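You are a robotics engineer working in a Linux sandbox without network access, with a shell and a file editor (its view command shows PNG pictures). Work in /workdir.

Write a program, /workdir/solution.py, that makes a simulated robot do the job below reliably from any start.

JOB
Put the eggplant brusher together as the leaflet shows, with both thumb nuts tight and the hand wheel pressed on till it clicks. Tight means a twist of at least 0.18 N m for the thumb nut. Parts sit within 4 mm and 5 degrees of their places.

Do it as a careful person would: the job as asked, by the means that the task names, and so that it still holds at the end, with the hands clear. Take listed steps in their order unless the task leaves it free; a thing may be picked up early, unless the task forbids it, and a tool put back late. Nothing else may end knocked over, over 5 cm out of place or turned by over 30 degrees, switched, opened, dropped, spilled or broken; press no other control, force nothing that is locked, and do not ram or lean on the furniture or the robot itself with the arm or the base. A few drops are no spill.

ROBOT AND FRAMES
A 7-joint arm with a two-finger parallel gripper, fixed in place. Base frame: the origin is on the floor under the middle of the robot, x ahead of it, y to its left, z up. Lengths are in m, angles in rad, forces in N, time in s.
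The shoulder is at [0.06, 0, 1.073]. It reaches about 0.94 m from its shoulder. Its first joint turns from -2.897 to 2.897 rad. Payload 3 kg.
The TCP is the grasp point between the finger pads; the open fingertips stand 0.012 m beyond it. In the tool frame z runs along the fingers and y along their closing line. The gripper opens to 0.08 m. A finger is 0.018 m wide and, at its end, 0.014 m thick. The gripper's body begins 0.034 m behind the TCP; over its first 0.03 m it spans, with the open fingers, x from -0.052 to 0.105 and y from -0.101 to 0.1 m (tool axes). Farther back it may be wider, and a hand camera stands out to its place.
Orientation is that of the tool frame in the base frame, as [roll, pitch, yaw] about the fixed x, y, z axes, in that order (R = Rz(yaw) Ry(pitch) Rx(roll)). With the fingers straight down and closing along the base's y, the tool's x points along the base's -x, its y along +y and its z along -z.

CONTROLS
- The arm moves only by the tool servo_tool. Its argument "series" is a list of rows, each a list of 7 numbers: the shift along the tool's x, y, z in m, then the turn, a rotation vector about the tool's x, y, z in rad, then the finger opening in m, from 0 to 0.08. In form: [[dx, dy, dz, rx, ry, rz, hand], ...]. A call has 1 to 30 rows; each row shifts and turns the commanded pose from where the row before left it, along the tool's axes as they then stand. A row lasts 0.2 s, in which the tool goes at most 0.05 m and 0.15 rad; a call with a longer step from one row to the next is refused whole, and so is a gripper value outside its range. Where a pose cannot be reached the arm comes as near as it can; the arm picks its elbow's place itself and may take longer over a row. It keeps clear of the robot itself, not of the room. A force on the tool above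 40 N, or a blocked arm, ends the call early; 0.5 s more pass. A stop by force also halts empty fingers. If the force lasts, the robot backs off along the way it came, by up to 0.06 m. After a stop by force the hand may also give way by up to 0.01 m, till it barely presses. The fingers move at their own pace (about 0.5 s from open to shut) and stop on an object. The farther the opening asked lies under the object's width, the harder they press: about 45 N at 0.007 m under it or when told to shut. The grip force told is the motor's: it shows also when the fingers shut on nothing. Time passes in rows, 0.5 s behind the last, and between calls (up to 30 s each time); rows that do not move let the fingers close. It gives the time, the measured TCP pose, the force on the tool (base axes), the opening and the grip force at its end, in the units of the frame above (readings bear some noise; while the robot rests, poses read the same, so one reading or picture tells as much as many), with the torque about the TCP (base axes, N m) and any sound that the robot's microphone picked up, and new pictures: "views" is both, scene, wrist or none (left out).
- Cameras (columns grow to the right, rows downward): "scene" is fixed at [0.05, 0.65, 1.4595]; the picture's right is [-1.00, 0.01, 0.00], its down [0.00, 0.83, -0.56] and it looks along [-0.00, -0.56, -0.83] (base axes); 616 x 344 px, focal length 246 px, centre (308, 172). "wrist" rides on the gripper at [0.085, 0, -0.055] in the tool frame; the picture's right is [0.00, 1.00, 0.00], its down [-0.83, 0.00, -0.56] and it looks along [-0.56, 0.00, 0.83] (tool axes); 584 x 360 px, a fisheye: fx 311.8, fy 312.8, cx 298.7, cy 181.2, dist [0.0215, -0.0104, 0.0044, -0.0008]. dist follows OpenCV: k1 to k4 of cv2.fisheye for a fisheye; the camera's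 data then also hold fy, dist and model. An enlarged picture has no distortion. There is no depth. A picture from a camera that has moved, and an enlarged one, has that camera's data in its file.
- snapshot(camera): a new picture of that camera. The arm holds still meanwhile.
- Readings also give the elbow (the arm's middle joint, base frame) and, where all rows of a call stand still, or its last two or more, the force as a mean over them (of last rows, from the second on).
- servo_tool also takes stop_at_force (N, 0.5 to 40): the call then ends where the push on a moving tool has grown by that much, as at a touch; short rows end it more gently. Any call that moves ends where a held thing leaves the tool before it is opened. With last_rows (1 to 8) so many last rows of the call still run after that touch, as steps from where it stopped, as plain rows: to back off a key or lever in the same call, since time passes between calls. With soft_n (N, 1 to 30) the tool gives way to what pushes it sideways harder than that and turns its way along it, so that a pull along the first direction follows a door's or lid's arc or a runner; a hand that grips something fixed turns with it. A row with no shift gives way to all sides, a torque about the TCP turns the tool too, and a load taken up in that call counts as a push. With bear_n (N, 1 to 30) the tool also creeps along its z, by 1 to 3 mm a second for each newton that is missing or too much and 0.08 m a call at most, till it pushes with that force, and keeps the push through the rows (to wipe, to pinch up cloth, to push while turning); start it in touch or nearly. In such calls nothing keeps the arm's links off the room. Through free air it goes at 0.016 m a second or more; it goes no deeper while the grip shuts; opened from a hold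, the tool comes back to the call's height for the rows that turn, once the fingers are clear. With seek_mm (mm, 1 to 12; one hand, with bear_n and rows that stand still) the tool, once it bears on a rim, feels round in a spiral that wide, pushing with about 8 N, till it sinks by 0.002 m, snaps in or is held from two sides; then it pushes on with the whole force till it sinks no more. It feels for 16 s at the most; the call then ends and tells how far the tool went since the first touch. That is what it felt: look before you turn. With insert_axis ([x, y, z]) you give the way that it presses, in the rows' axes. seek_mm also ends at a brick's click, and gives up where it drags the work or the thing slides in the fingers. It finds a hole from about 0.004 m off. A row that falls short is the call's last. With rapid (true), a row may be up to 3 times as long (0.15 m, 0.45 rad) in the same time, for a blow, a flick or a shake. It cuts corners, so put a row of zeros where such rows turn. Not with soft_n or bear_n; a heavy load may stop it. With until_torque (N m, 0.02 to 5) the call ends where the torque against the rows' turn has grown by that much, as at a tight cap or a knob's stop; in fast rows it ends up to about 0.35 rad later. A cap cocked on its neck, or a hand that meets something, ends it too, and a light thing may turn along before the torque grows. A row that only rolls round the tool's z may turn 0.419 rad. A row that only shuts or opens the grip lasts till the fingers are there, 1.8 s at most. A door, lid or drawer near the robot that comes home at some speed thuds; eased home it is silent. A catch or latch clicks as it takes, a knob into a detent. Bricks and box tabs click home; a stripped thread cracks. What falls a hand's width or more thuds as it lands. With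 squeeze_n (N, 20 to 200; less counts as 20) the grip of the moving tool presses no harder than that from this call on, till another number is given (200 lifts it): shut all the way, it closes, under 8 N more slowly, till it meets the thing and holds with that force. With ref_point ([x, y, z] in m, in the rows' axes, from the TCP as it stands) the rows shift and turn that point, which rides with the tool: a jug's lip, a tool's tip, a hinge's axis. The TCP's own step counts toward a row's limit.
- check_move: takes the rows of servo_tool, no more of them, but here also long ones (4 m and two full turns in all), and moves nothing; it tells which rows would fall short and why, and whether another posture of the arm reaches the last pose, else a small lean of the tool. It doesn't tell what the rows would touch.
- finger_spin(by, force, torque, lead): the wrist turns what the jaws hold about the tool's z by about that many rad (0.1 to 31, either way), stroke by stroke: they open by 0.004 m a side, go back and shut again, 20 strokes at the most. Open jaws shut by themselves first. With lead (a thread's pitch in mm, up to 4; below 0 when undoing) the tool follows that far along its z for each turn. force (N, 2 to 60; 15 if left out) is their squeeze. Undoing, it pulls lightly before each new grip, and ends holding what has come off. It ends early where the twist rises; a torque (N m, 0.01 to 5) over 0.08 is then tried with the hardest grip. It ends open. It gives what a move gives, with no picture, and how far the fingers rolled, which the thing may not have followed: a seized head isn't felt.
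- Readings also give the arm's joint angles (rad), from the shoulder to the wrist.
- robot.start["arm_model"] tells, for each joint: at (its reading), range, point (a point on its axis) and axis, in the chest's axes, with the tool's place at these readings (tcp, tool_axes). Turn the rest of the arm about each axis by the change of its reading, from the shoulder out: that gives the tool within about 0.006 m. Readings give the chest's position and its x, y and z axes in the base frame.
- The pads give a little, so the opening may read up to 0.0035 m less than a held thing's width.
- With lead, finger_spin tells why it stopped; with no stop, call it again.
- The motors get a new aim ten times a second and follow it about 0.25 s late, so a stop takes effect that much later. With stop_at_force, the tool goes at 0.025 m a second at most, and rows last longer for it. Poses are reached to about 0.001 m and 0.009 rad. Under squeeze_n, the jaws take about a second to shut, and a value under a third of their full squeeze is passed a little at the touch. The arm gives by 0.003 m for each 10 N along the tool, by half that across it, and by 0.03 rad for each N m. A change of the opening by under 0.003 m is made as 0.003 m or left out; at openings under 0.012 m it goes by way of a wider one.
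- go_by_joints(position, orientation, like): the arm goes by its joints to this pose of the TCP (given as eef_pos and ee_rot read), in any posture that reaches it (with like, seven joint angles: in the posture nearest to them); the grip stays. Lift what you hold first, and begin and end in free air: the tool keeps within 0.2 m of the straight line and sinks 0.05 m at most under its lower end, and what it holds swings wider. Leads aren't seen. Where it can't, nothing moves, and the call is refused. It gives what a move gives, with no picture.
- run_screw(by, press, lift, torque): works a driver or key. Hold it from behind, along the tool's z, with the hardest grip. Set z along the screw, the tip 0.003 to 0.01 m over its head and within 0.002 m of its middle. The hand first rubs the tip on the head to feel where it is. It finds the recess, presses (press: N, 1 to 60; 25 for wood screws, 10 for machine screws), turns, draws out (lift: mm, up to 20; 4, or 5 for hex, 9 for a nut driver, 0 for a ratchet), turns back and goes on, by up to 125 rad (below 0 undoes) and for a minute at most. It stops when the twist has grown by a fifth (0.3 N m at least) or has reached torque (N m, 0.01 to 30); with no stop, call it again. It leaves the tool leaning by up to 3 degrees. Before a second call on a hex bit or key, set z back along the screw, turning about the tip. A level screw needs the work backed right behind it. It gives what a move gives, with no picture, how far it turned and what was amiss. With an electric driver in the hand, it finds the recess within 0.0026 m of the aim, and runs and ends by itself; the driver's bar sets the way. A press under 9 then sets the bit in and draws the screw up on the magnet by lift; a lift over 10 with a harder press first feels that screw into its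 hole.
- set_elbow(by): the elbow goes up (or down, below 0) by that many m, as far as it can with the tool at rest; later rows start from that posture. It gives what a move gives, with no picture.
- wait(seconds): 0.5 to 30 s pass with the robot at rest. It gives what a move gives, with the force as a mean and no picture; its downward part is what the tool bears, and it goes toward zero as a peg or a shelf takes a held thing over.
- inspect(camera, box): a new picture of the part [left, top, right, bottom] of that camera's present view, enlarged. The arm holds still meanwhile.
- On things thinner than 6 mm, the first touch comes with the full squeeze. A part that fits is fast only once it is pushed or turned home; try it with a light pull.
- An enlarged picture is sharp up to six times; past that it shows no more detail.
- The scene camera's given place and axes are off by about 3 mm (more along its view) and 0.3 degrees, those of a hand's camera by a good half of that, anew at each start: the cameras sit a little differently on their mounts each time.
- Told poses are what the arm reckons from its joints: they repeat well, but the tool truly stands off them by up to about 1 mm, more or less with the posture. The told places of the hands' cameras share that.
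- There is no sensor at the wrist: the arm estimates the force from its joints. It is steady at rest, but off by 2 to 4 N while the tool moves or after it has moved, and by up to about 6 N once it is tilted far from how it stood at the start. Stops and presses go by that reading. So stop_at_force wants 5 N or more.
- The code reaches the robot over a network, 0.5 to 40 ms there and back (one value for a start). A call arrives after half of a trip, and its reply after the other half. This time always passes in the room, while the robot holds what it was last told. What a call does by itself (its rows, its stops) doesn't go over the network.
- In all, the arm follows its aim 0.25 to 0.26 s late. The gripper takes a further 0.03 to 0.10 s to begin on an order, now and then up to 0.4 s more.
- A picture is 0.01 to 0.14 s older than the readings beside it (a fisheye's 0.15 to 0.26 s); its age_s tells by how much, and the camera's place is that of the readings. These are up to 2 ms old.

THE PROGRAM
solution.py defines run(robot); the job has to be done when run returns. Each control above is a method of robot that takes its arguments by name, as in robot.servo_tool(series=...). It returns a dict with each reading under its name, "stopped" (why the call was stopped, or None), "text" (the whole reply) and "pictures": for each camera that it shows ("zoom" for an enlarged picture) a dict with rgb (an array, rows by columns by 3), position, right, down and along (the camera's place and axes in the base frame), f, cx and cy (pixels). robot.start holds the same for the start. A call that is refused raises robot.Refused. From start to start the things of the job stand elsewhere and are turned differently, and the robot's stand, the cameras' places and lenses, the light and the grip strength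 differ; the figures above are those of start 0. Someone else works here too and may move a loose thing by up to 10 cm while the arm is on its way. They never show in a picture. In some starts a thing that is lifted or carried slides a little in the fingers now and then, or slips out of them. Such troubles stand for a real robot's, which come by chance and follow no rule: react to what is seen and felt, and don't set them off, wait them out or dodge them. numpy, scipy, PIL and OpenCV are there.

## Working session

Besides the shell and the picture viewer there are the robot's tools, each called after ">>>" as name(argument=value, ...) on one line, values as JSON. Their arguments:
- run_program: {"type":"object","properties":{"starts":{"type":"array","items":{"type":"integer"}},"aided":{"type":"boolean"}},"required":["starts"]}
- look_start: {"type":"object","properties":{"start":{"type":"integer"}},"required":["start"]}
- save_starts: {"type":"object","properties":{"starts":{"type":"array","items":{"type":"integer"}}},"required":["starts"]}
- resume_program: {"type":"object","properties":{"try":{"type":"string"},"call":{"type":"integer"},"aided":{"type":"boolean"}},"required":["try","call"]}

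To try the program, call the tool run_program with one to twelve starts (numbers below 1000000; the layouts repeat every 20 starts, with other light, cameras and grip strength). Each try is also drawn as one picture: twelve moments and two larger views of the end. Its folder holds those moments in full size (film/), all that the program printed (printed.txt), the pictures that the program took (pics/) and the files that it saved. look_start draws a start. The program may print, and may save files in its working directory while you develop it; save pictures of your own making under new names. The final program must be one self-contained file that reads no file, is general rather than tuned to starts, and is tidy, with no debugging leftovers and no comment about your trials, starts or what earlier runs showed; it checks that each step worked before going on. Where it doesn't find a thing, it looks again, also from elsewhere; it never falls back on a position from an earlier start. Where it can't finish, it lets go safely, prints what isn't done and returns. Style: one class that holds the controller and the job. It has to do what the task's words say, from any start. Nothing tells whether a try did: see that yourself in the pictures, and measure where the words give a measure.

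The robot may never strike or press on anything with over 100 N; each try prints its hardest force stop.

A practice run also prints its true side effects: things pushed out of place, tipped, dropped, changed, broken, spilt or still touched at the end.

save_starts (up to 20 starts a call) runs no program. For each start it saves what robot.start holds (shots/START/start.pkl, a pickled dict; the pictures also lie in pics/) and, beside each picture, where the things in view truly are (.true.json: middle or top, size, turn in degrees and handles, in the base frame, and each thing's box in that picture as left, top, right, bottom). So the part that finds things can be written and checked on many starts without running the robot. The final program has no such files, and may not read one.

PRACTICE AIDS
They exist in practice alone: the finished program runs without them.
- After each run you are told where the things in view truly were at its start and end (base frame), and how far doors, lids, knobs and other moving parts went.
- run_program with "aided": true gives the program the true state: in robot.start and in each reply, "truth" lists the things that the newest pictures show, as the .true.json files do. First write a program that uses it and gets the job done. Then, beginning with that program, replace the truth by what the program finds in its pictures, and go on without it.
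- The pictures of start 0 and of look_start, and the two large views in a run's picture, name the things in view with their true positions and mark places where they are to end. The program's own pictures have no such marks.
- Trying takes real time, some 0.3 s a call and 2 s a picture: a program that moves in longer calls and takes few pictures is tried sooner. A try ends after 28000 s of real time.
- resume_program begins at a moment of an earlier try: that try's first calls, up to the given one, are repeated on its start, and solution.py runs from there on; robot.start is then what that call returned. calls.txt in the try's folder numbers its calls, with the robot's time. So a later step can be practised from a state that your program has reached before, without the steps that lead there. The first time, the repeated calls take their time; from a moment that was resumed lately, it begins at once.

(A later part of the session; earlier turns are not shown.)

```bash
cd /workdir; sed -n 890,1290p dev/d_job.py
```

```text
    def still_there(self, thing):
        view = self.picture(apply(thing.T, thing.kind.middle), thing.kind.size / 2 + 0.02)
        fit = self.remeasure(thing, [view], (1, 1, 0.3, 0.2, 0.2, 0.7))
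        if fit.seen < 0.25:
            return thing.T
        if fit.denied or norm(fit.T[:3, 3] - thing.T[:3, 3]) > 0.003:
            raise Setback(f"the {thing.name} has been moved")
        return fit.T

    def check_hold(self, doubt=0.05):
        """Sees how the held thing has moved in the fingers; gives the share of its edges that bear that out."""
        kind, hold = self.held.kind, self.hold
        view = self.picture(apply(self.tool @ hold.T, kind.middle), kind.size / 2 + 0.015)
        around = [(t.kind.blocks, t.T) for t in self.others()]
        T, share = follow_hold(view, kind, self.tool @ hold.seen, self.tool, around, doubt)
        hold.T, hold.seen = inv(self.tool) @ T @ inv(hold.seen) @ hold.T, inv(self.tool) @ T
        return share

    def sight_frame(self, views):
        """Measures the frame anew, and searches round its place if it fits poorly there; tells whether it was seen."""
        if self.held:
            for view in views:
                load = view.told @ inv(self.camera) @ self.hold.T
                view.near = gather([(view.near, np.eye(4)), (self.held.kind.blocks, load)])
        fit = self.remeasure(self.frame, views, STANDING)
        if fit.quality < 0.6:
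            find = detect(views, self.frame.kind, self.beside(self.frame), self.bench, LEVEL, guess=self.frame.T,
                          like=self.station)
            if find and find.quality > fit.quality + 0.15:
                self.frame.T = pose(find.T[:3, 3] * (1, 1, 0) + self.bench * UP, levelled(self.frame.kind, find.T)[:3, :3])
                fit = self.remeasure(self.frame, views, STANDING)
        if fit.quality > 0.35:
            self.frame.T = fit.T
        return fit.quality > 0.35

    def let_go(self, margin):
        self.held.T, self.held = self.tool @ self.hold.T, None
        self.set_opening(self.hold.width + margin)
        self.move(backed(self.aim), step=0.005)
        self.rise()

    def set_down(self, plan):
        """Lowers the held thing onto the bench till it touches; after a setback from higher up."""
        self.carry(shifted(plan.goal, 0.025 * min(self.tries, 2) * UP) @ inv(self.hold.T))
        self.check_hold()
        put = plan.goal @ inv(self.hold.T)
        if self.glide(shifted(put, 0.008 * UP), step=0.005, stop_at_force=9):
            self.glide(shifted(put, -0.01 * UP), step=0.002, stop_at_force=6)
        self.let_go(plan.release)

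    def fetch(self, thing, plan):
        """Takes up a part for its seat; one that is already part of the way in is only gripped."""
        self.reach_for(thing, plan)
        self.take_hold(thing, plan)
        if not any(self.started(thing.T, seat) for seat in SEATS if seat.kind is thing.kind):
            self.lift(thing, plan)

    def pry(self, thing, plan):
        """Swings the fallen guard onto its long edge, and slides the loosened fingers along it to a deep grip."""
        thing.trail.append(apply(thing.T, thing.kind.middle))
        self.reach_for(thing, plan)
        self.set_opening(0)
        self.follow(thing.T @ plan.path, step=0.005)
        self.glide(shifted(self.aim, -0.004 * UP), step=0.002, stop_at_force=5)
        thing.T = self.tool @ inv(plan.pinch)
        plan = self.plan_seat(thing, plan.seat, self.tool[:3, 1]) or Bag(grip=plan.pinch, width=0.005, margin=0.005)
        self.set_opening(plan.width + 0.005)
        self.glide(thing.T @ plan.grip, step=0.005, stop_at_force=9)
        self.take_hold(thing, plan)
        self.hold.T = self.hold.seen
        self.lift(thing, plan)

    def lay_aside(self, thing, plan):
        thing.trail.append(apply(thing.T, thing.kind.middle))
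        self.reach_for(thing, plan)
        self.take_hold(thing, plan)
        self.lift(thing, plan)
        self.set_down(plan)

    def drag(self, thing, plan):
        thing.trail.append(apply(thing.T, thing.kind.middle))
        self.set_opening(0)
        self.travel(shifted(plan.touch, 0.06 * UP))
        self.still_there(thing)
        self.creep(shifted(plan.touch, 0.006 * UP))
        if not self.glide(shifted(plan.touch, -0.006 * UP), step=0.001, stop_at_force=5):
            self.glide(shifted(self.aim, -0.002 * UP))
            self.glide(shifted(self.aim, plan.way), step=0.005, stop_at_force=15)
        thing.T = shifted(thing.T, (self.tool - plan.touch)[:3, 3] * (1, 1, 0))
        self.move(backed(self.aim), step=0.005)
        self.rise()

    def shift_frame(self, _, plan):
        """Draws the frame over the bench by a wall; the arm gives under the pull, so it aims a little beyond."""
        self.reach_for(self.frame, plan)
        self.shut_on(self.frame, plan)
        start, goal = self.aim, plan.move @ self.aim
        self.glide(blend(start, goal, 1 + 0.004 / norm((goal - start)[:3, 3])), step=0.003)
        self.glide(self.tool)
        self.frame.T = self.station = plan.move @ self.frame.T
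        self.set_opening(plan.width + plan.margin)
        self.move(backed(self.aim), step=0.005)
        self.locate(self.frame)

    def tool_at(self, seat, home, out):
        """The tool's pose with the held thing so far out of its seat."""
        return self.frame.T @ shifted(home, -out * seat.way) @ inv(self.hold.T)

    def shortfall(self, seat, home):
        return (home[:3, 3] - (inv(self.frame.T) @ self.tool @ self.hold.T)[:3, 3]) @ seat.way

    def present(self, seat, home):
        """Brings the held thing just before its seat, in line with it."""
        out = seat.depth + 0.008
        self.carry(self.tool_at(seat, home, out))
        before = self.frame.T
        views = [self.picture(apply(before, home[:3, 3] * (0.7, 0.5, 0) + 0.06 * UP), 0.12)]
        if not self.sight_frame(views):
            views = self.look(apply(before, self.frame.kind.corners), 0.24, 0.42, 61, 2, but=self.carried(self.frame))
            if not self.sight_frame(views):
                self.frame.T = None
                raise Setback("the frame is not where it was")
            self.carry(self.tool_at(seat, home, out))
        if norm((self.frame.T - before)[:3, 3]) > 0.008:
            raise Setback("the frame has been moved")
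        if self.held.name == "nut":
            self.check_keeper(views, home)
        self.check_hold()
        self.creep(pose(self.tool_at(seat, home, out)[:3, 3] * (1, 1, 0) + self.aim[2, 3] * UP,
                        self.tool_at(seat, home, out)[:3, :3]))
        self.creep(self.tool_at(seat, home, out))
        self.check_hold()
        self.creep(self.tool_at(seat, home, out - 0.004))

    def check_keeper(self, views, home):
        """The keeper that a nut is to clamp has to lie square still; if not, it counts as loose again."""
        keeper = min((t for t in self.others() if t.name == "keeper"), key=lambda t: norm((t.home - home)[:3, 3]))
        fit = self.remeasure(keeper, views, (1, 1, 0.3, 0.3, 0.3, 6))
        if fit.quality < 0.4 or min(attitude_gap(keeper.kind, fit.T, T) for T in self.frame.T @ keeper.seat.poses) > 2.5:
            self.note_seat(keeper, None)
            raise Setback("a keeper has been knocked askew")

    def slot_in(self, seat, home):
        """Slides the held guard down its two slots; caught at one end, it swings in the fingers and is tried again."""
        seen = inv(self.hold.T) @ self.hold.seen
        for x, y in ((0, 0), (1.6, 0), (-1.6, 0), (0, 1.5), (0, -1.5), (3.2, 0), (-3.2, 0)):
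            line = home @ drawn(x - np.clip(seen[0, 3] / MM, -1, 1), y, 0)
            before = self.hold.T
            for out in (seat.depth + 0.003, seat.depth - 0.008, seat.depth - 0.016, -0.003):
                self.glide(self.tool_at(seat, line, out), step=0.002, stop_at_force=6)
                if out < seat.depth:
                    self.check_hold()
                    if (self.shortfall(seat, home) > max(out, 0) + seat.slack
                            or attitude_gap(seat.kind, before, self.hold.T) > 2.5):
                        break
            else:
                return
            self.draw_back(seat, home)
            if not self.held:
                break
        raise Setback(f"the {seat.name} does not go into its slots")

    def insert(self, seat, home):
        """Feeds the held thing in; where it catches it feels for the way, and failing that draws back."""
        self.glide(self.tool_at(seat, home, -0.003), step=0.002, stop_at_force=7)
        if self.shortfall(seat, home) > seat.slack:
            axis = self.aim[:3, :3].T @ self.frame.T[:3, :3] @ seat.way
            self.call("servo_tool", series=[[0, 0, 0, 0, 0, 0, 0]] * 3, bear_n=9, seek_mm=3, insert_axis=axis.tolist())
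            self.aim = self.tool
            self.glide(shifted(self.aim, self.aim[:3, :3] @ axis * (self.shortfall(seat, home) + 0.003)),
                       step=0.002, stop_at_force=7)
        if self.shortfall(seat, home) > seat.slack:
            self.draw_back(seat, home)
            raise Setback(f"the {seat.name} does not go in")

    def draw_back(self, seat, home):
        out = seat.depth + 0.008 - self.shortfall(seat, home)
        if not self.glide(shifted(self.aim, self.frame.T[:3, :3] @ seat.way * -out), step=0.003, stop_at_force=12):
            self.let_go(0.006)

    def tighten(self, seat):
        """Spins the held nut down its stud till it is tight."""
        nut, self.held = self.held, None
        nut.T = self.tool @ self.hold.T
        for _ in range(7):
            tight = "rose to the torque" in str(self.call("finger_spin", by=31, lead=PITCH, torque=TWIST))
            self.aim, self.opening = self.tool, self.state["finger_gap"]
            if self.arm["range"][6][1] - self.state["joint angles"][6] < 0.15:
                self.glide(self.aim @ pose(R=angles(z=-90)))
            if tight:
                break
        self.move(backed(self.aim), step=0.005)
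        if not tight:
            raise Setback(f"the {seat.name} does not come tight")

    def press_on(self, seat, home):
        """Pushes the held wheel along its shaft, bit by bit, till it clicks."""
        way = self.frame.T[:3, :3] @ seat.way
        for _ in range(30):
            if self.clicked or self.shortfall(seat, home) < -0.006 or -way @ self.state["force"] > 35:
                break
            self.glide(shifted(self.aim, 0.001 * way))
        if not self.clicked:
            self.draw_back(seat, home)
            raise Setback(f"the {seat.name} does not click")
        self.glide(pose(self.tool[:3, 3], self.aim[:3, :3]))

    def confirm(self, thing, seat, home):
        """Looks at a part that has been put in; if it sits in its place, it belongs to the frame from now on."""
        kind = thing.kind
        thing.T = self.frame.T @ home
        views = self.look_at(thing, least=0.1)
        self.sight_frame(views)
        thing.T = goal = self.frame.T @ home
        fit = self.remeasure(thing, views, (3, 3, 3, 3, 3, 3))
        thing.T, thing.dropped = fit.T, True
        off = norm(apply(fit.T, kind.middle) - apply(goal, kind.middle))
        if fit.quality < 0.55 or off > 0.003 or attitude_gap(kind, fit.T, goal) > 4:
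            raise Setback(f"the {seat.name} does not sit in its place")
        self.note_seat(thing, seat)

    def note_seat(self, thing, seat):
        """Makes a part belong to the frame, also in how that looks, or with no seat counts it as loose again."""
        thing.seat, thing.home = seat, inv(self.frame.T) @ thing.T
        self.frame.kind = PARTS["frame"]
        for seated in self.carried(self.frame)[1:]:
            self.frame.kind = joined(self.frame.kind, seated.kind, seated.home)

    # ------------------------------------------------------------ the job

    def set_up(self):
        if self.station is None:
            wide = self.find_frame()
            self.calibrate()
            self.station, self.centre = self.frame.T, self.frame.T[:3, 3]
            self.chart(wide)
        kit = [t for t in self.things if t.name != "packet"]
        self.survey(kit)
        self.area = hull(np.vstack([apply(t.T, t.kind.corners) for t in kit]))

    def take(self, seat):
        """Grips a part for a seat; one that can't be taken so as to go in is first moved into the open."""
        loose = [t for t in self.things if t.kind is seat.kind and not t.seat]
        if self.frame.T is None or any(t.T is None for t in loose):
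            self.survey(loose)
        for _ in range(10):
            thing = min(loose, key=lambda t: self.urgency(t, seat)) if len(loose) > 1 else loose[0]
            self.locate(thing)
            _, action, plan = self.next_move(thing, seat)
            if not plan:
                break
            action(thing, plan)
            if self.held:
                return
        raise Setback(f"the {thing.name} can't be brought to lie so that it can be taken")

    def urgency(self, thing, seat):
        """Of two like parts the one that is in the way comes first, else the one that is easier to take."""
        if thing.T is None:
            return np.inf
        return self.next_move(thing, seat)[0] - 9000 * self.started(thing.T, seat) - 500 * thing.dropped

    def started(self, T, seat):
        """Whether a part at a pose is already in line with its seat and part of the way in."""
        local = inv(self.frame.T) @ T
        return (off_line(seat, local) < 0.002 and (seat.poses[0] - local)[:3, 3] @ seat.way < seat.depth - 0.003
                and min(attitude_gap(seat.kind, local, home) for home in seat.poses) < 4)

    @property
    def open_seats(self):
        return [seat for seat in SEATS if not any(t.seat is seat for t in self.things)]

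    def fit_part(self):
        """Puts in the next part that the leaflet calls for."""
        seat = self.open_seats[0]
        if self.held and (self.held.kind is not seat.kind or self.frame.T is None or self.hold.tries > 1
                          or not self.plan_seat(self.held, seat)):
            self.put_away()
        if not self.held:
            self.take(seat)
        thing, plan = self.held, self.plan_seat(self.held, seat)
        if not plan:
            raise Setback(f"the {thing.name} does not sit well in the fingers")
        home = seat.poses[plan.index]
        self.hold.tries += 1
        self.clicked = False
        if not self.started(self.tool @ self.hold.T, seat):
            self.present(seat, home)
        if thing is self.guard:
            self.slot_in(seat, home)
        else:
            self.insert(seat, home)
        if thing.name == "wheel":
            self.press_on(seat, home)
        if thing.name == "nut":
            self.tighten(seat)
        else:
            self.let_go(plan.release)
        self.confirm(thing, seat, home)
        print(f"The {seat.name} is in place.")

    def put_away(self):
        """Frees the hand by putting back what it holds, or by laying it on the bench."""
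        seat = next(seat for seat in self.open_seats if seat.kind is self.held.kind)
        plan = self.plan(self.held, self.hold.origin[None], np.zeros(1), 0.02 * UP) or self.plan_aside(self.held, seat)
        if not plan:
            raise Setback(f"there is no room to lay the {self.held.name} down")
        self.set_down(plan)

    def recover(self):
        """Gets the hand back into free air."""
        self.aim = self.tool
        if self.held:
            self.glide(shifted(self.aim, 0.02 * UP), step=0.005, stop_at_force=15)
            self.check_hold()
        else:
            if self.raised(self.aim)[2, 3] > self.aim[2, 3] + 0.05:
                self.glide(backed(self.aim), step=0.005)
            self.rise()

    def persist(self, step):
        """Tries a step again and again; tells whether it worked."""
        for self.tries in range(TRIES):
            try:
                if self.tries:
                    self.recover()
                step()
                return True
            except (Setback, self.robot.Refused) as setback:
                print(setback)
        return False

    def clear_away(self):
        """Lays down what may still be held, in the end just where it is, and lifts the hand clear."""
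        if self.held and self.tries < TRIES - 2:
            self.put_away()
        elif self.held:
            self.glide(shifted(self.aim, (self.bench - self.aim[2, 3]) * UP), step=0.005, stop_at_force=6)
            self.let_go(0.008)
        self.aim = self.tool
        self.rise()

    def assemble(self):
        going = self.persist(self.set_up)
        for _ in range(len(SEATS) + 4):  # with a few to spare for parts that are put in twice
            going = going and bool(self.open_seats) and self.persist(self.fit_part)
        self.persist(self.clear_away)
        undone = ", ".join(seat.name for seat in self.open_seats)
        print(f"Not done: {undone}" if undone else "The brusher is assembled.")


def backed(T):
    """A tool pose drawn back along the fingers."""
    return shifted(T, -0.025 * T[:3, 2])


def fingertips_on(thing, leans):
    """Tool poses all round with the shut fingertips on top of a thing, leaning by pairs of angles."""
    top = np.r_[apply(thing.T, thing.kind.middle)[:2], apply(thing.T, thing.kind.corners)[:, 2].max()]
    poses = np.array([pose(top, angles(z=heading) @ angles(x=x, y=y) @ DOWN) @ drawn(8 * np.sign(y), 13 * np.sign(x), -13)
                      for x, y in leans for heading in range(0, 360, 10)])
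    for _ in range(4):
        gaps = clearance(poses, blocks(fingers(0)), gather([(thing.kind.blocks, thing.T)]))
        poses = shifted(poses, np.minimum(MM - gaps, 0)[:, None] * UP)
    return poses


def askew(grips, roll):
    """Grips on the guard, rolled round its top edge till one pad meets that edge and the other fingertip the face;
    with the gaps between the fingers."""
    depth = 0.085 - grips[..., 2, 3] - 0.012 * grips[..., 2, 2] + 0.009 * np.abs(grips[..., 2, 0])
    gaps = (depth * abs(np.sin(np.radians(roll))) + 0.005) / np.cos(np.radians(roll))
    edge, across = drawn(0, 2.5 * np.sign(roll), 85), np.array([0, -np.sign(roll), 0])
    return edge @ pose(R=angles(x=roll)) @ inv(edge) @ shifted(grips, (gaps[..., None] - 0.005) / 2 * across), gaps


def levelled(kind, T):
    """The pose turned about the thing's middle into the nearest of the ways in which it lies flat."""
    if kind.axis is None:
        up = max(np.r_[T[:3, :3].T, -T[:3, :3].T], key=lambda v: v[2])
    else:
        axis = T[:3, kind.axis]
        up = axis * np.sign(axis[2]) if abs(axis[2]) > 0.7 else unit(UP - axis * axis[2])
    R = turn(unit(np.cross(up, UP)) * np.arccos(min(up[2], 1))) @ T[:3, :3]
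    return pose(apply(T, kind.middle) - R @ kind.middle, R)


def crowding(room, least):
    """The cost of passing things this closely."""
    return np.where(room > least, np.maximum(0.004 - room, 0) * 8000, np.inf)


def run(robot):
    Assembler(robot).assemble()
```

```bash
cd /workdir; cat dev/w1.py; cat dev/ed.py; cat dev/sim3.py; cat dev/sim.py; cat dev/hook.py
```

```text
exec(open('/workdir/dev/sim.py').read().split("if __name__")[0])
a=load('053',565); w=a.things[3]; seat=SEATS[7]
print(a.spare(w,seat,a.frame.T[None]))
b=a.plan_pull(lambda f:a.spare(w,seat,f)); print(b.leeway,b.first)
P=list(a.pulls(a.frame.T)); print(len(P),{(tuple(np.round(p.grip[:3,3]*1000)),tuple(np.round(p.grip[:3,2],2))) for p in P})
k=a.frame.kind; g=k.grips[lean(a.frame.T@k.grips)<35]
c,m=a.pick_costs(a.frame,a.frame.T@g,np.full(len(g),.018))
cl=np.min([clearance(g,blocks(fingers(0)),gather([(t.kind.blocks,t.home)])) for t in a.things if t.seat],0)
for x,y,z in zip(g,c,cl):
    if np.isfinite(y): print(np.round(x[:3,3]*1000),np.round(x[:3,2],2),np.round(x[:3,0],1),round(y),round(z*1000,1))
cv2.imwrite('/workdir/v/a.png',top(a,size=600))
V='/workdir/dev/c_vision.py'; P='/workdir/dev/b_parts.py'; J='/workdir/dev/d_job.py'; G='/workdir/dev/a_geometry.py'; H='/workdir/dev/hook.py'
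def sub(f,a,b):
    s=open(f).read(); assert s.count(a)==1,(f,s.count(a),a); open(f,'w').write(s.replace(a,b))
def between(f,a,b,new):
    """replace from the start of a up to (not including) b"""
    s=open(f).read(); assert s.count(a)==1,(f,s.count(a),a); i=s.index(a); j=s.index(b,i+1) if b else len(s); open(f,'w').write(s[:i]+new+s[j:])
exec(open('/workdir/dev/sim.py').read().split("if __name__")[0])
RUNS=['036_start28%d'%i for i in range(10)]+['031_start250','031_start251','031_start252','035_start273','035_start274','036_start275','035_start276','036_start277','035_start278','035_start279']
def turned(i,rot):
    a=first(RUNS[i]); 
    back=np.cross(UP,a.leaflet.T[:3,0]); back=unit(back*(1,1,0)); base=np.degrees(np.arctan2(back[1],back[0]))-90
    yaw=np.degrees(np.arctan2(a.frame.T[1,0],a.frame.T[0,0])); rel=(yaw-base+45)%90-45
    a.frame.T=pose(a.frame.T[:3,3],angles(z=base+rel+rot)); 
    for t in a.things[3:]:
        if t.T is not None and clearance(shifted(t.T,.003*UP)[None],t.kind.blocks,gather([(a.frame.kind.blocks,a.frame.T)]))[0]<.003:
            t.T=resting(t.kind,levelled(t.kind,t.T)[:3,:3],a.free_spots(t)[0],a.bench)
    for k in range(20):
        if clearance(shifted(a.frame.T,.003*UP)[None],a.frame.kind.blocks,gather([(t.kind.blocks,t.T) for t in (a.board,a.guard)]))[0]>.004: break
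        a.frame.T=shifted(a.frame.T,.003*back)
    a.station=a.frame.T; a.centre=a.frame.T[:3,3]; return a
if __name__=='__main__':
    rot=int(sys.argv[1]); lo=int(sys.argv[2]) if len(sys.argv)>2 else 0
    for i in (map(int,sys.argv[2:]) if len(sys.argv)>2 else range(20)):
        a=turned(i,rot); r=norm((a.frame.T[:3,3]-a.shoulder)[:2]); out=[]
        for s in SEATS:
            for a.tries in (0,):
                x=solve(a,s)
                if x[-1].startswith('ok'): break
                for t in a.things: t.trail=[]
            if not x[-1].startswith('ok'): out.append('FAIL '+s.name+' '+' '.join(x[-2:])); break
            if a.tries or any('shift' in y for y in x): out.append('%s(t%d): %s'%(s.name,a.tries,' '.join(x)))
        print(rot,i,'r%.3f'%r,'moved %.0f/%.0f'%(norm((a.frame.T-a.station)[:3,3])*1000,attitude_gap(a.frame.kind,a.frame.T,a.station)),out,flush=True)
exec(open('/workdir/dev/off.py').read())
def solve(a,seat,verbose=False):
    """ideal execution of take() for a seat"""
    loose=[t for t in a.things if t.kind is seat.kind and not t.seat and t.T is not None]; steps=[]
    for _ in range(10):
        t=min(loose,key=lambda t:a.urgency(t,seat)) if len(loose)>1 else loose[0]
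        cost,act,p=a.next_move(t,seat)
        if not p or len(t.trail)>6: return steps+["STUCK"]
        n=act.__name__
        if n=='fetch':
            t.seat,t.home=seat,seat.poses[p.index]; return steps+['ok%.0f'%p.cost]
        if n=='shift_frame': m=inv(a.frame.T)@p.move@a.frame.T; a.frame.T=p.move@a.frame.T; steps.append('shift%s/%.0f'%(np.round(m[:2,3]*1000),np.degrees(turn_vector(m[:3,:3]))[2]))
        if n=='lay_aside': t.trail.append(apply(t.T,t.kind.middle)); t.T=resting(t.kind,levelled(t.kind,p.goal)[:3,:3],apply(p.goal,t.kind.middle),a.bench); steps.append('aside%.0f'%p.cost)
        if n=='drag': t.trail.append(apply(t.T,t.kind.middle)); t.T=shifted(t.T,p.way); steps.append('drag%.0f/%.0f'%(norm(p.way)*1000,p.cost))
    return steps+['LOOP']
def first(run):
    return load(run,min(int(f.split('_')[-1][:-4]) for f in glob.glob(glob.glob('/workdir/runs/%s*'%run)[0]+'/state_*')))
if __name__=='__main__':
    for run in sys.argv[1:]:
        a=first(run); t0=time.time(); print(run,[' '.join(solve(a,s)) for s in SEATS],'%.0fs'%(time.time()-t0),flush=True)

# ======== development hook ========
import time as _time, pickle as _pickle, traceback as _tb, os as _os
_LOG=open('log.txt','w'); _N=[0]; _T0=_time.process_time(); _VIEWS=[]; _TRUTH={}
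_NAME={'frame':'brusher frame','guard':'splash guard','wheel':'hand wheel','pan':'dirt pan','keeper':'bearing keeper','nut':'thumb nut','board':'fittings board','packet':'seed packet'}
def _log(*a): _LOG.write(" ".join(map(str,a))+"\n"); _LOG.flush()
def _fmt(T): return '[%s | %s]'%(' '.join('%.1f'%v for v in T[:3,3]*1000),' '.join('%.1f'%v for v in np.degrees(turn_vector(T[:3,:3]))))
def _draw(view,items,tag):
    im=np.ascontiguousarray(view.rgb[:,:,::-1]).copy()
    for kind,T,col in items:
        for u in project(view,apply(T,kind.points[visible_edges(view,kind,T,[])])): cv2.circle(im,(int(u[0]*16),int(u[1]*16)),14,col,-1,cv2.LINE_AA,4)
    _N[0]+=1; cv2.putText(im,'%d %s'%(_N[0],tag),(3,15),0,0.55,(0,0,255),2); cv2.imwrite('d%03d_%s.jpg'%(_N[0],tag.replace(' ','_')),im)
def _err(t):
    c=apply(t.T,t.kind.middle); tr=[x for x in _TRUTH.get(_NAME.get(t.name,t.name),[])]
    if not tr: return ''
    x=min(tr,key=lambda x:norm(c-x['centre'])); return 'err %s'%np.round((c-x['centre'])*1000,1)
class _Robot:
    def __init__(s,r): s.r=r; s.start=r.start; s.Refused=r.Refused; s.n=0
    def __getattr__(s,name):
        def f(**k):
            s.n+=1
            try: rep=getattr(s.r,name)(**k)
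            except s.r.Refused as e: _log('   #%d %s REFUSED %s'%(s.n,name,e)); raise
            if rep.get('truth'):
                d={}
                for t in rep['truth']:
                    if 'size' in t: d.setdefault(t['name'],[]).append(t)
                _TRUTH.update(d)
            if rep.get('stopped') and 'as much as was asked' not in rep['stopped']: _log('   #%d %s STOP %s'%(s.n,name,rep['stopped']))
            extra=[l for l in rep.get('text','').split('\n') if l.split(':')[0] not in('clock','eef_pos','ee_rot','force','ft_torque','finger_gap','finger_force','joint angles','elbow','chest position','chest axes',"joints allow a turn about the tool's z of",'stops so far','mean force','') and not l.startswith('stopped')]
            if name=='finger_spin': extra+=['j %s z %.4f gap %.1f'%(np.round(rep['joint angles'],2),rep['eef_pos'][2],rep['finger_gap']*1000)]+[l for l in rep['text'].split('\n') if l.startswith('joints allow')]
            if extra and name not in('inspect','snapshot'): _log('   #%d %s: %s'%(s.n,name,' / '.join(extra)[:400]))
            return rep
        return f
_LAST=[]
def print(*a): _log('  P:',*a)
_oldso=Assembler.set_opening
def _so(s,o):
    n=s.robot.n; _oldso(s,o)
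    if s.robot.n>n+1: _log('   #%d SLOW GRIP to %.1f: gap %.1f force %.0f'%(s.robot.n,o*1000,s.state['finger_gap']*1000,s.state['finger_force']))
Assembler.set_opening=_so
def _wrap(name,after=None,before=None,quiet=False):
    old=getattr(Assembler,name)
    def new(self,*a,**k):
        t=_time.process_time(); n=self.robot.n; b=before(self,*a) if before else None
        if not quiet and name not in('plan_seat','plan_ledge','plan_pry','plan_aside','plan_drag','plan_pull'): _LAST[:]=[]
        try: r=old(self,*a,**k)
        except Setback as e:
            _log('%s #%d-%d SETBACK %s'%(name,n,self.robot.n,e))
            if after and name in('locate','survey','confirm','still_there'): after(self,None,b,*a)
            raise
        x=after(self,r,b,*a) if after else ''
        if x is not None: _log(('  ' if quiet else '')+'%s #%d-%d %.1fs'%(name,n,self.robot.n,_time.process_time()-t),x)
        return r
    setattr(Assembler,name,new)
def _drawall(s,t,tag):
    for v in _LAST: _draw(v,[(x.kind,x.T,(255,0,255) if x is t or t is None else (255,255,0)) for x in s.others() if x.name not in('leaflet','roller rest') and (t is None or x is t or not x.seat)],tag)
def _after_locate(s,r,b,t):
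    _drawall(s,t,'loc '+t.name)
    return '%s tilt %.1f z %.1f %s d%d'%(t.name,np.degrees(np.arccos(min(t.T[2,2],1))),(t.T[2,3]-s.bench)*1000,_err(t),_N[0]) if t.T is not None else ''
def _after_survey(s,r,b,*a):
    _drawall(s,None,'survey')
    return ' '.join('%s:%s'%(t.name[:3],'?' if t.T is None else '%.0f'%norm(np.array(_err(t)[5:-1].split() or [0],float))) for t in s.things if not t.seat)+' d%d'%_N[0]
def _after_plan(s,p,b,t,*a):
    if t is s.held and p: return None
    return t.name+(' none' if not p else ' cost %.0f lean %.0f/%.0f at %s margin %.1f/%.1f'%(p.cost,lean(t.T@p.grip),lean(p.goal@p.grip),np.round(p.grip[:3,3]*1000),p.margin*1000,p.release*1000))
_FITS=[]
_oldfit=fit_edges
def fit_edges(*a,**k):
    r=_oldfit(*a,**k); _FITS.append(r); del _FITS[:-12]; return r
def _after_hold(s,r,b,*a):
    P=s.tool; T=P@b; now=P@s.hold.seen; d=inv(P)@now@inv(T)@P
    _draw(_LAST[-1],[(s.held.kind,T,(0,255,0)),(s.held.kind,now,(255,0,255))],'hold '+s.held.name)
    return '%s gap %.1f %s q%.2f d%d'%('REF' if a else 'SLID' if norm(d[:3,3])>.0012 or norm(turn_vector(d[:3,:3]))>.03 else 'firm',s.state['finger_gap']*1000,_fmt(d),r,_N[0])
_FIT=[None]
def _after_rem(s,fit,b,t,views,spread):
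    _FIT[0]=fit
    if fit.denied: return 'DENIED %s f%.2f q%.2f seen %.2f'%(t.name,fit.filled,fit.quality,fit.seen)
def _fs(): f=_FIT[0]; return 'q%.2f f%.2f seen %.2f d%d'%(f.quality,f.filled,f.seen,_N[0])
def _after_frame(s,r,b,*a):
    _draw(_LAST[-1],[(s.frame.kind,s.frame.T,(255,0,255))],'frame'); return _fmt(inv(b)@s.frame.T)+_fs()
def _after_there(s,r,b,t):
    _draw(_LAST[-1],[(t.kind,_FIT[0].T,(255,0,255))],'there'); return _fmt(inv(t.T)@_FIT[0].T)+_fs()
def _after_confirm(s,r,b,t,seat,home):
    if s.frame.T is None: return ''
    _drawall(s,t,'confirm '+t.name); x='%s %s %s'%(seat.name,_fmt(inv(s.frame.T@home)@_FIT[0].T),_fs())
    if not t.seat: _log('   '+x)
    return x
for _n,_f in dict(find_frame=None,calibrate=lambda s,r,b:'bench %.4f mount %s %s'%(s.bench,_fmt(s.mount),_err(s.frame)),survey=_after_survey,locate=_after_locate,plan_seat=_after_plan,plan_aside=_after_plan,plan_pry=lambda s,q,b,*a:q and 'cost %.0f rise %.0f roll %.0f at %s lean %.0f span %.0f'%(q.cost,q.rise,q.roll,np.round(q.pinch[:3,3]*1000),lean(q.T@q.grip),q.width*1000),plan_ledge=lambda s,r,b,*a:r and 'way %s lean %.0f'%(np.round(r.way*1000),lean(r.touch)),plan_drag=lambda s,r,b,*a:r and 'way %s lean %.0f cost %.0f'%(np.round(r.way*1000),lean(r.touch),r.cost),plan_pull=lambda s,r,b,*a:r and r.first and 'leeway %.1f at %s move %s'%(r.leeway*1000,np.round(r.first.grip[:3,3]*1000),_fmt(inv(s.frame.T)@r.first.move@s.frame.T)),shift_frame=lambda s,r,b,*a:_fmt(s.frame.T),fetch=lambda *a:None,lay_aside=lambda *a:None,pry=None,slot_in=lambda s,r,b,*a:'short %.1f'%(s.shortfall(*a)*1000),draw_back=None,insert=lambda s,r,b,*a:'short %.1f force %s'%(s.shortfall(*a)*1000,s.state['force']),set_down=None,drag=None,tighten=None,press_on=lambda s,r,b,*a:'short %.1f force %s heard %s'%(s.shortfall(*a)*1000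,s.state['force'],s.state.get('heard')),confirm=_after_confirm,recover=None).items():
    if hasattr(Assembler,_n): _wrap(_n,_f)
_wrap('check_hold',_after_hold,lambda s,*a:s.hold.seen,True); _wrap('sight_frame',_after_frame,lambda s,*a:s.frame.T,True); _wrap('still_there',_after_there,None,True); _wrap('remeasure',_after_rem,None,True)
_oldpic=Assembler.picture
def _pic(s,*a):
    v=_oldpic(s,*a)
    if v:
        _LAST.append(v)
        if KEEP: _VIEWS.append(dict(n=s.robot.n,T=v.T,told=v.told,f=v.f,centre=v.centre,rgb=v.rgb,near=v.near,tool=s.tool,gains=s.gains,held=s.held and (s.held.name,s.hold.T),things=[(t.name,t.T) for t in s.others()],load=[t.name for t in s.things if t.seat],outline=s.outline,bench=s.bench,truth=dict(_TRUTH)))
    return v
Assembler.picture=_pic
_oldfp=Assembler.fit_part
def _fp(s):
    seat=s.open_seats[0]
    if KEEP and not s.held:
        d={k:getattr(s,k) for k in('mount','bench','outline','station','centre','area','gains','camera','arm','chest','shoulder','lens','aim','opening')}
        d['things']=[(t.T,t.seat and t.seat.name,t.home,t.dropped) for t in s.things]; d['leaflet']=s.leaflet.T; d['fixtures']=[f.T for f in s.fixtures]; d['n']=s.robot.n
        _pickle.dump(d,open('state_%d.pkl'%s.robot.n,'wb'))
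    _log('--- %s try %d at #%d'%(seat.name,s.tries,s.robot.n))
    return _oldfp(s)
Assembler.fit_part=_fp
def _resume(robot,path):
    d=_pickle.load(open(path,'rb')); robot.start=dict(robot.start); robot.start.setdefault('arm_model',d['arm']); robot.start['pictures']={'wrist':d['lens']}; robot.start.setdefault('chest position',d['chest'])
    a=Assembler(robot); robot.n=d.pop('n')
    for t,(T,seat,home,dropped) in zip(a.things,d.pop('things')):
        t.T,t.home,t.dropped=T,home,dropped; t.seat=next((x for x in SEATS if x.name==seat),None)
        if t.seat: a.frame.kind=joined(a.frame.kind,t.kind,home)
    a.leaflet.T=d.pop('leaflet'); a.fixtures=[Bag(name='roller rest',kind=ROLLER_REST,T=T) for T in d.pop('fixtures')]
    a.area=hull(np.vstack([apply(t.T,t.kind.corners) for t in a.things[:-2] if t.T is not None])); d.setdefault('station',a.frame.T); d.setdefault('centre',d['station'][:3,3]); vars(a).update(d); a.set_up=lambda:None; return a
RESUME=None
def run(robot):
    a=_resume(_Robot(robot),RESUME) if RESUME else Assembler(_Robot(robot))
    try: a.assemble()
    except Exception: _log(_tb.format_exc()); __import__('builtins').print(_tb.format_exc()[-200:])
    finally:
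        _log('calls',a.robot.n,'cpu %.0f'%(_time.process_time()-_T0))
        if KEEP: _pickle.dump(_VIEWS,open('views.pkl','wb'))
KEEP=True
```

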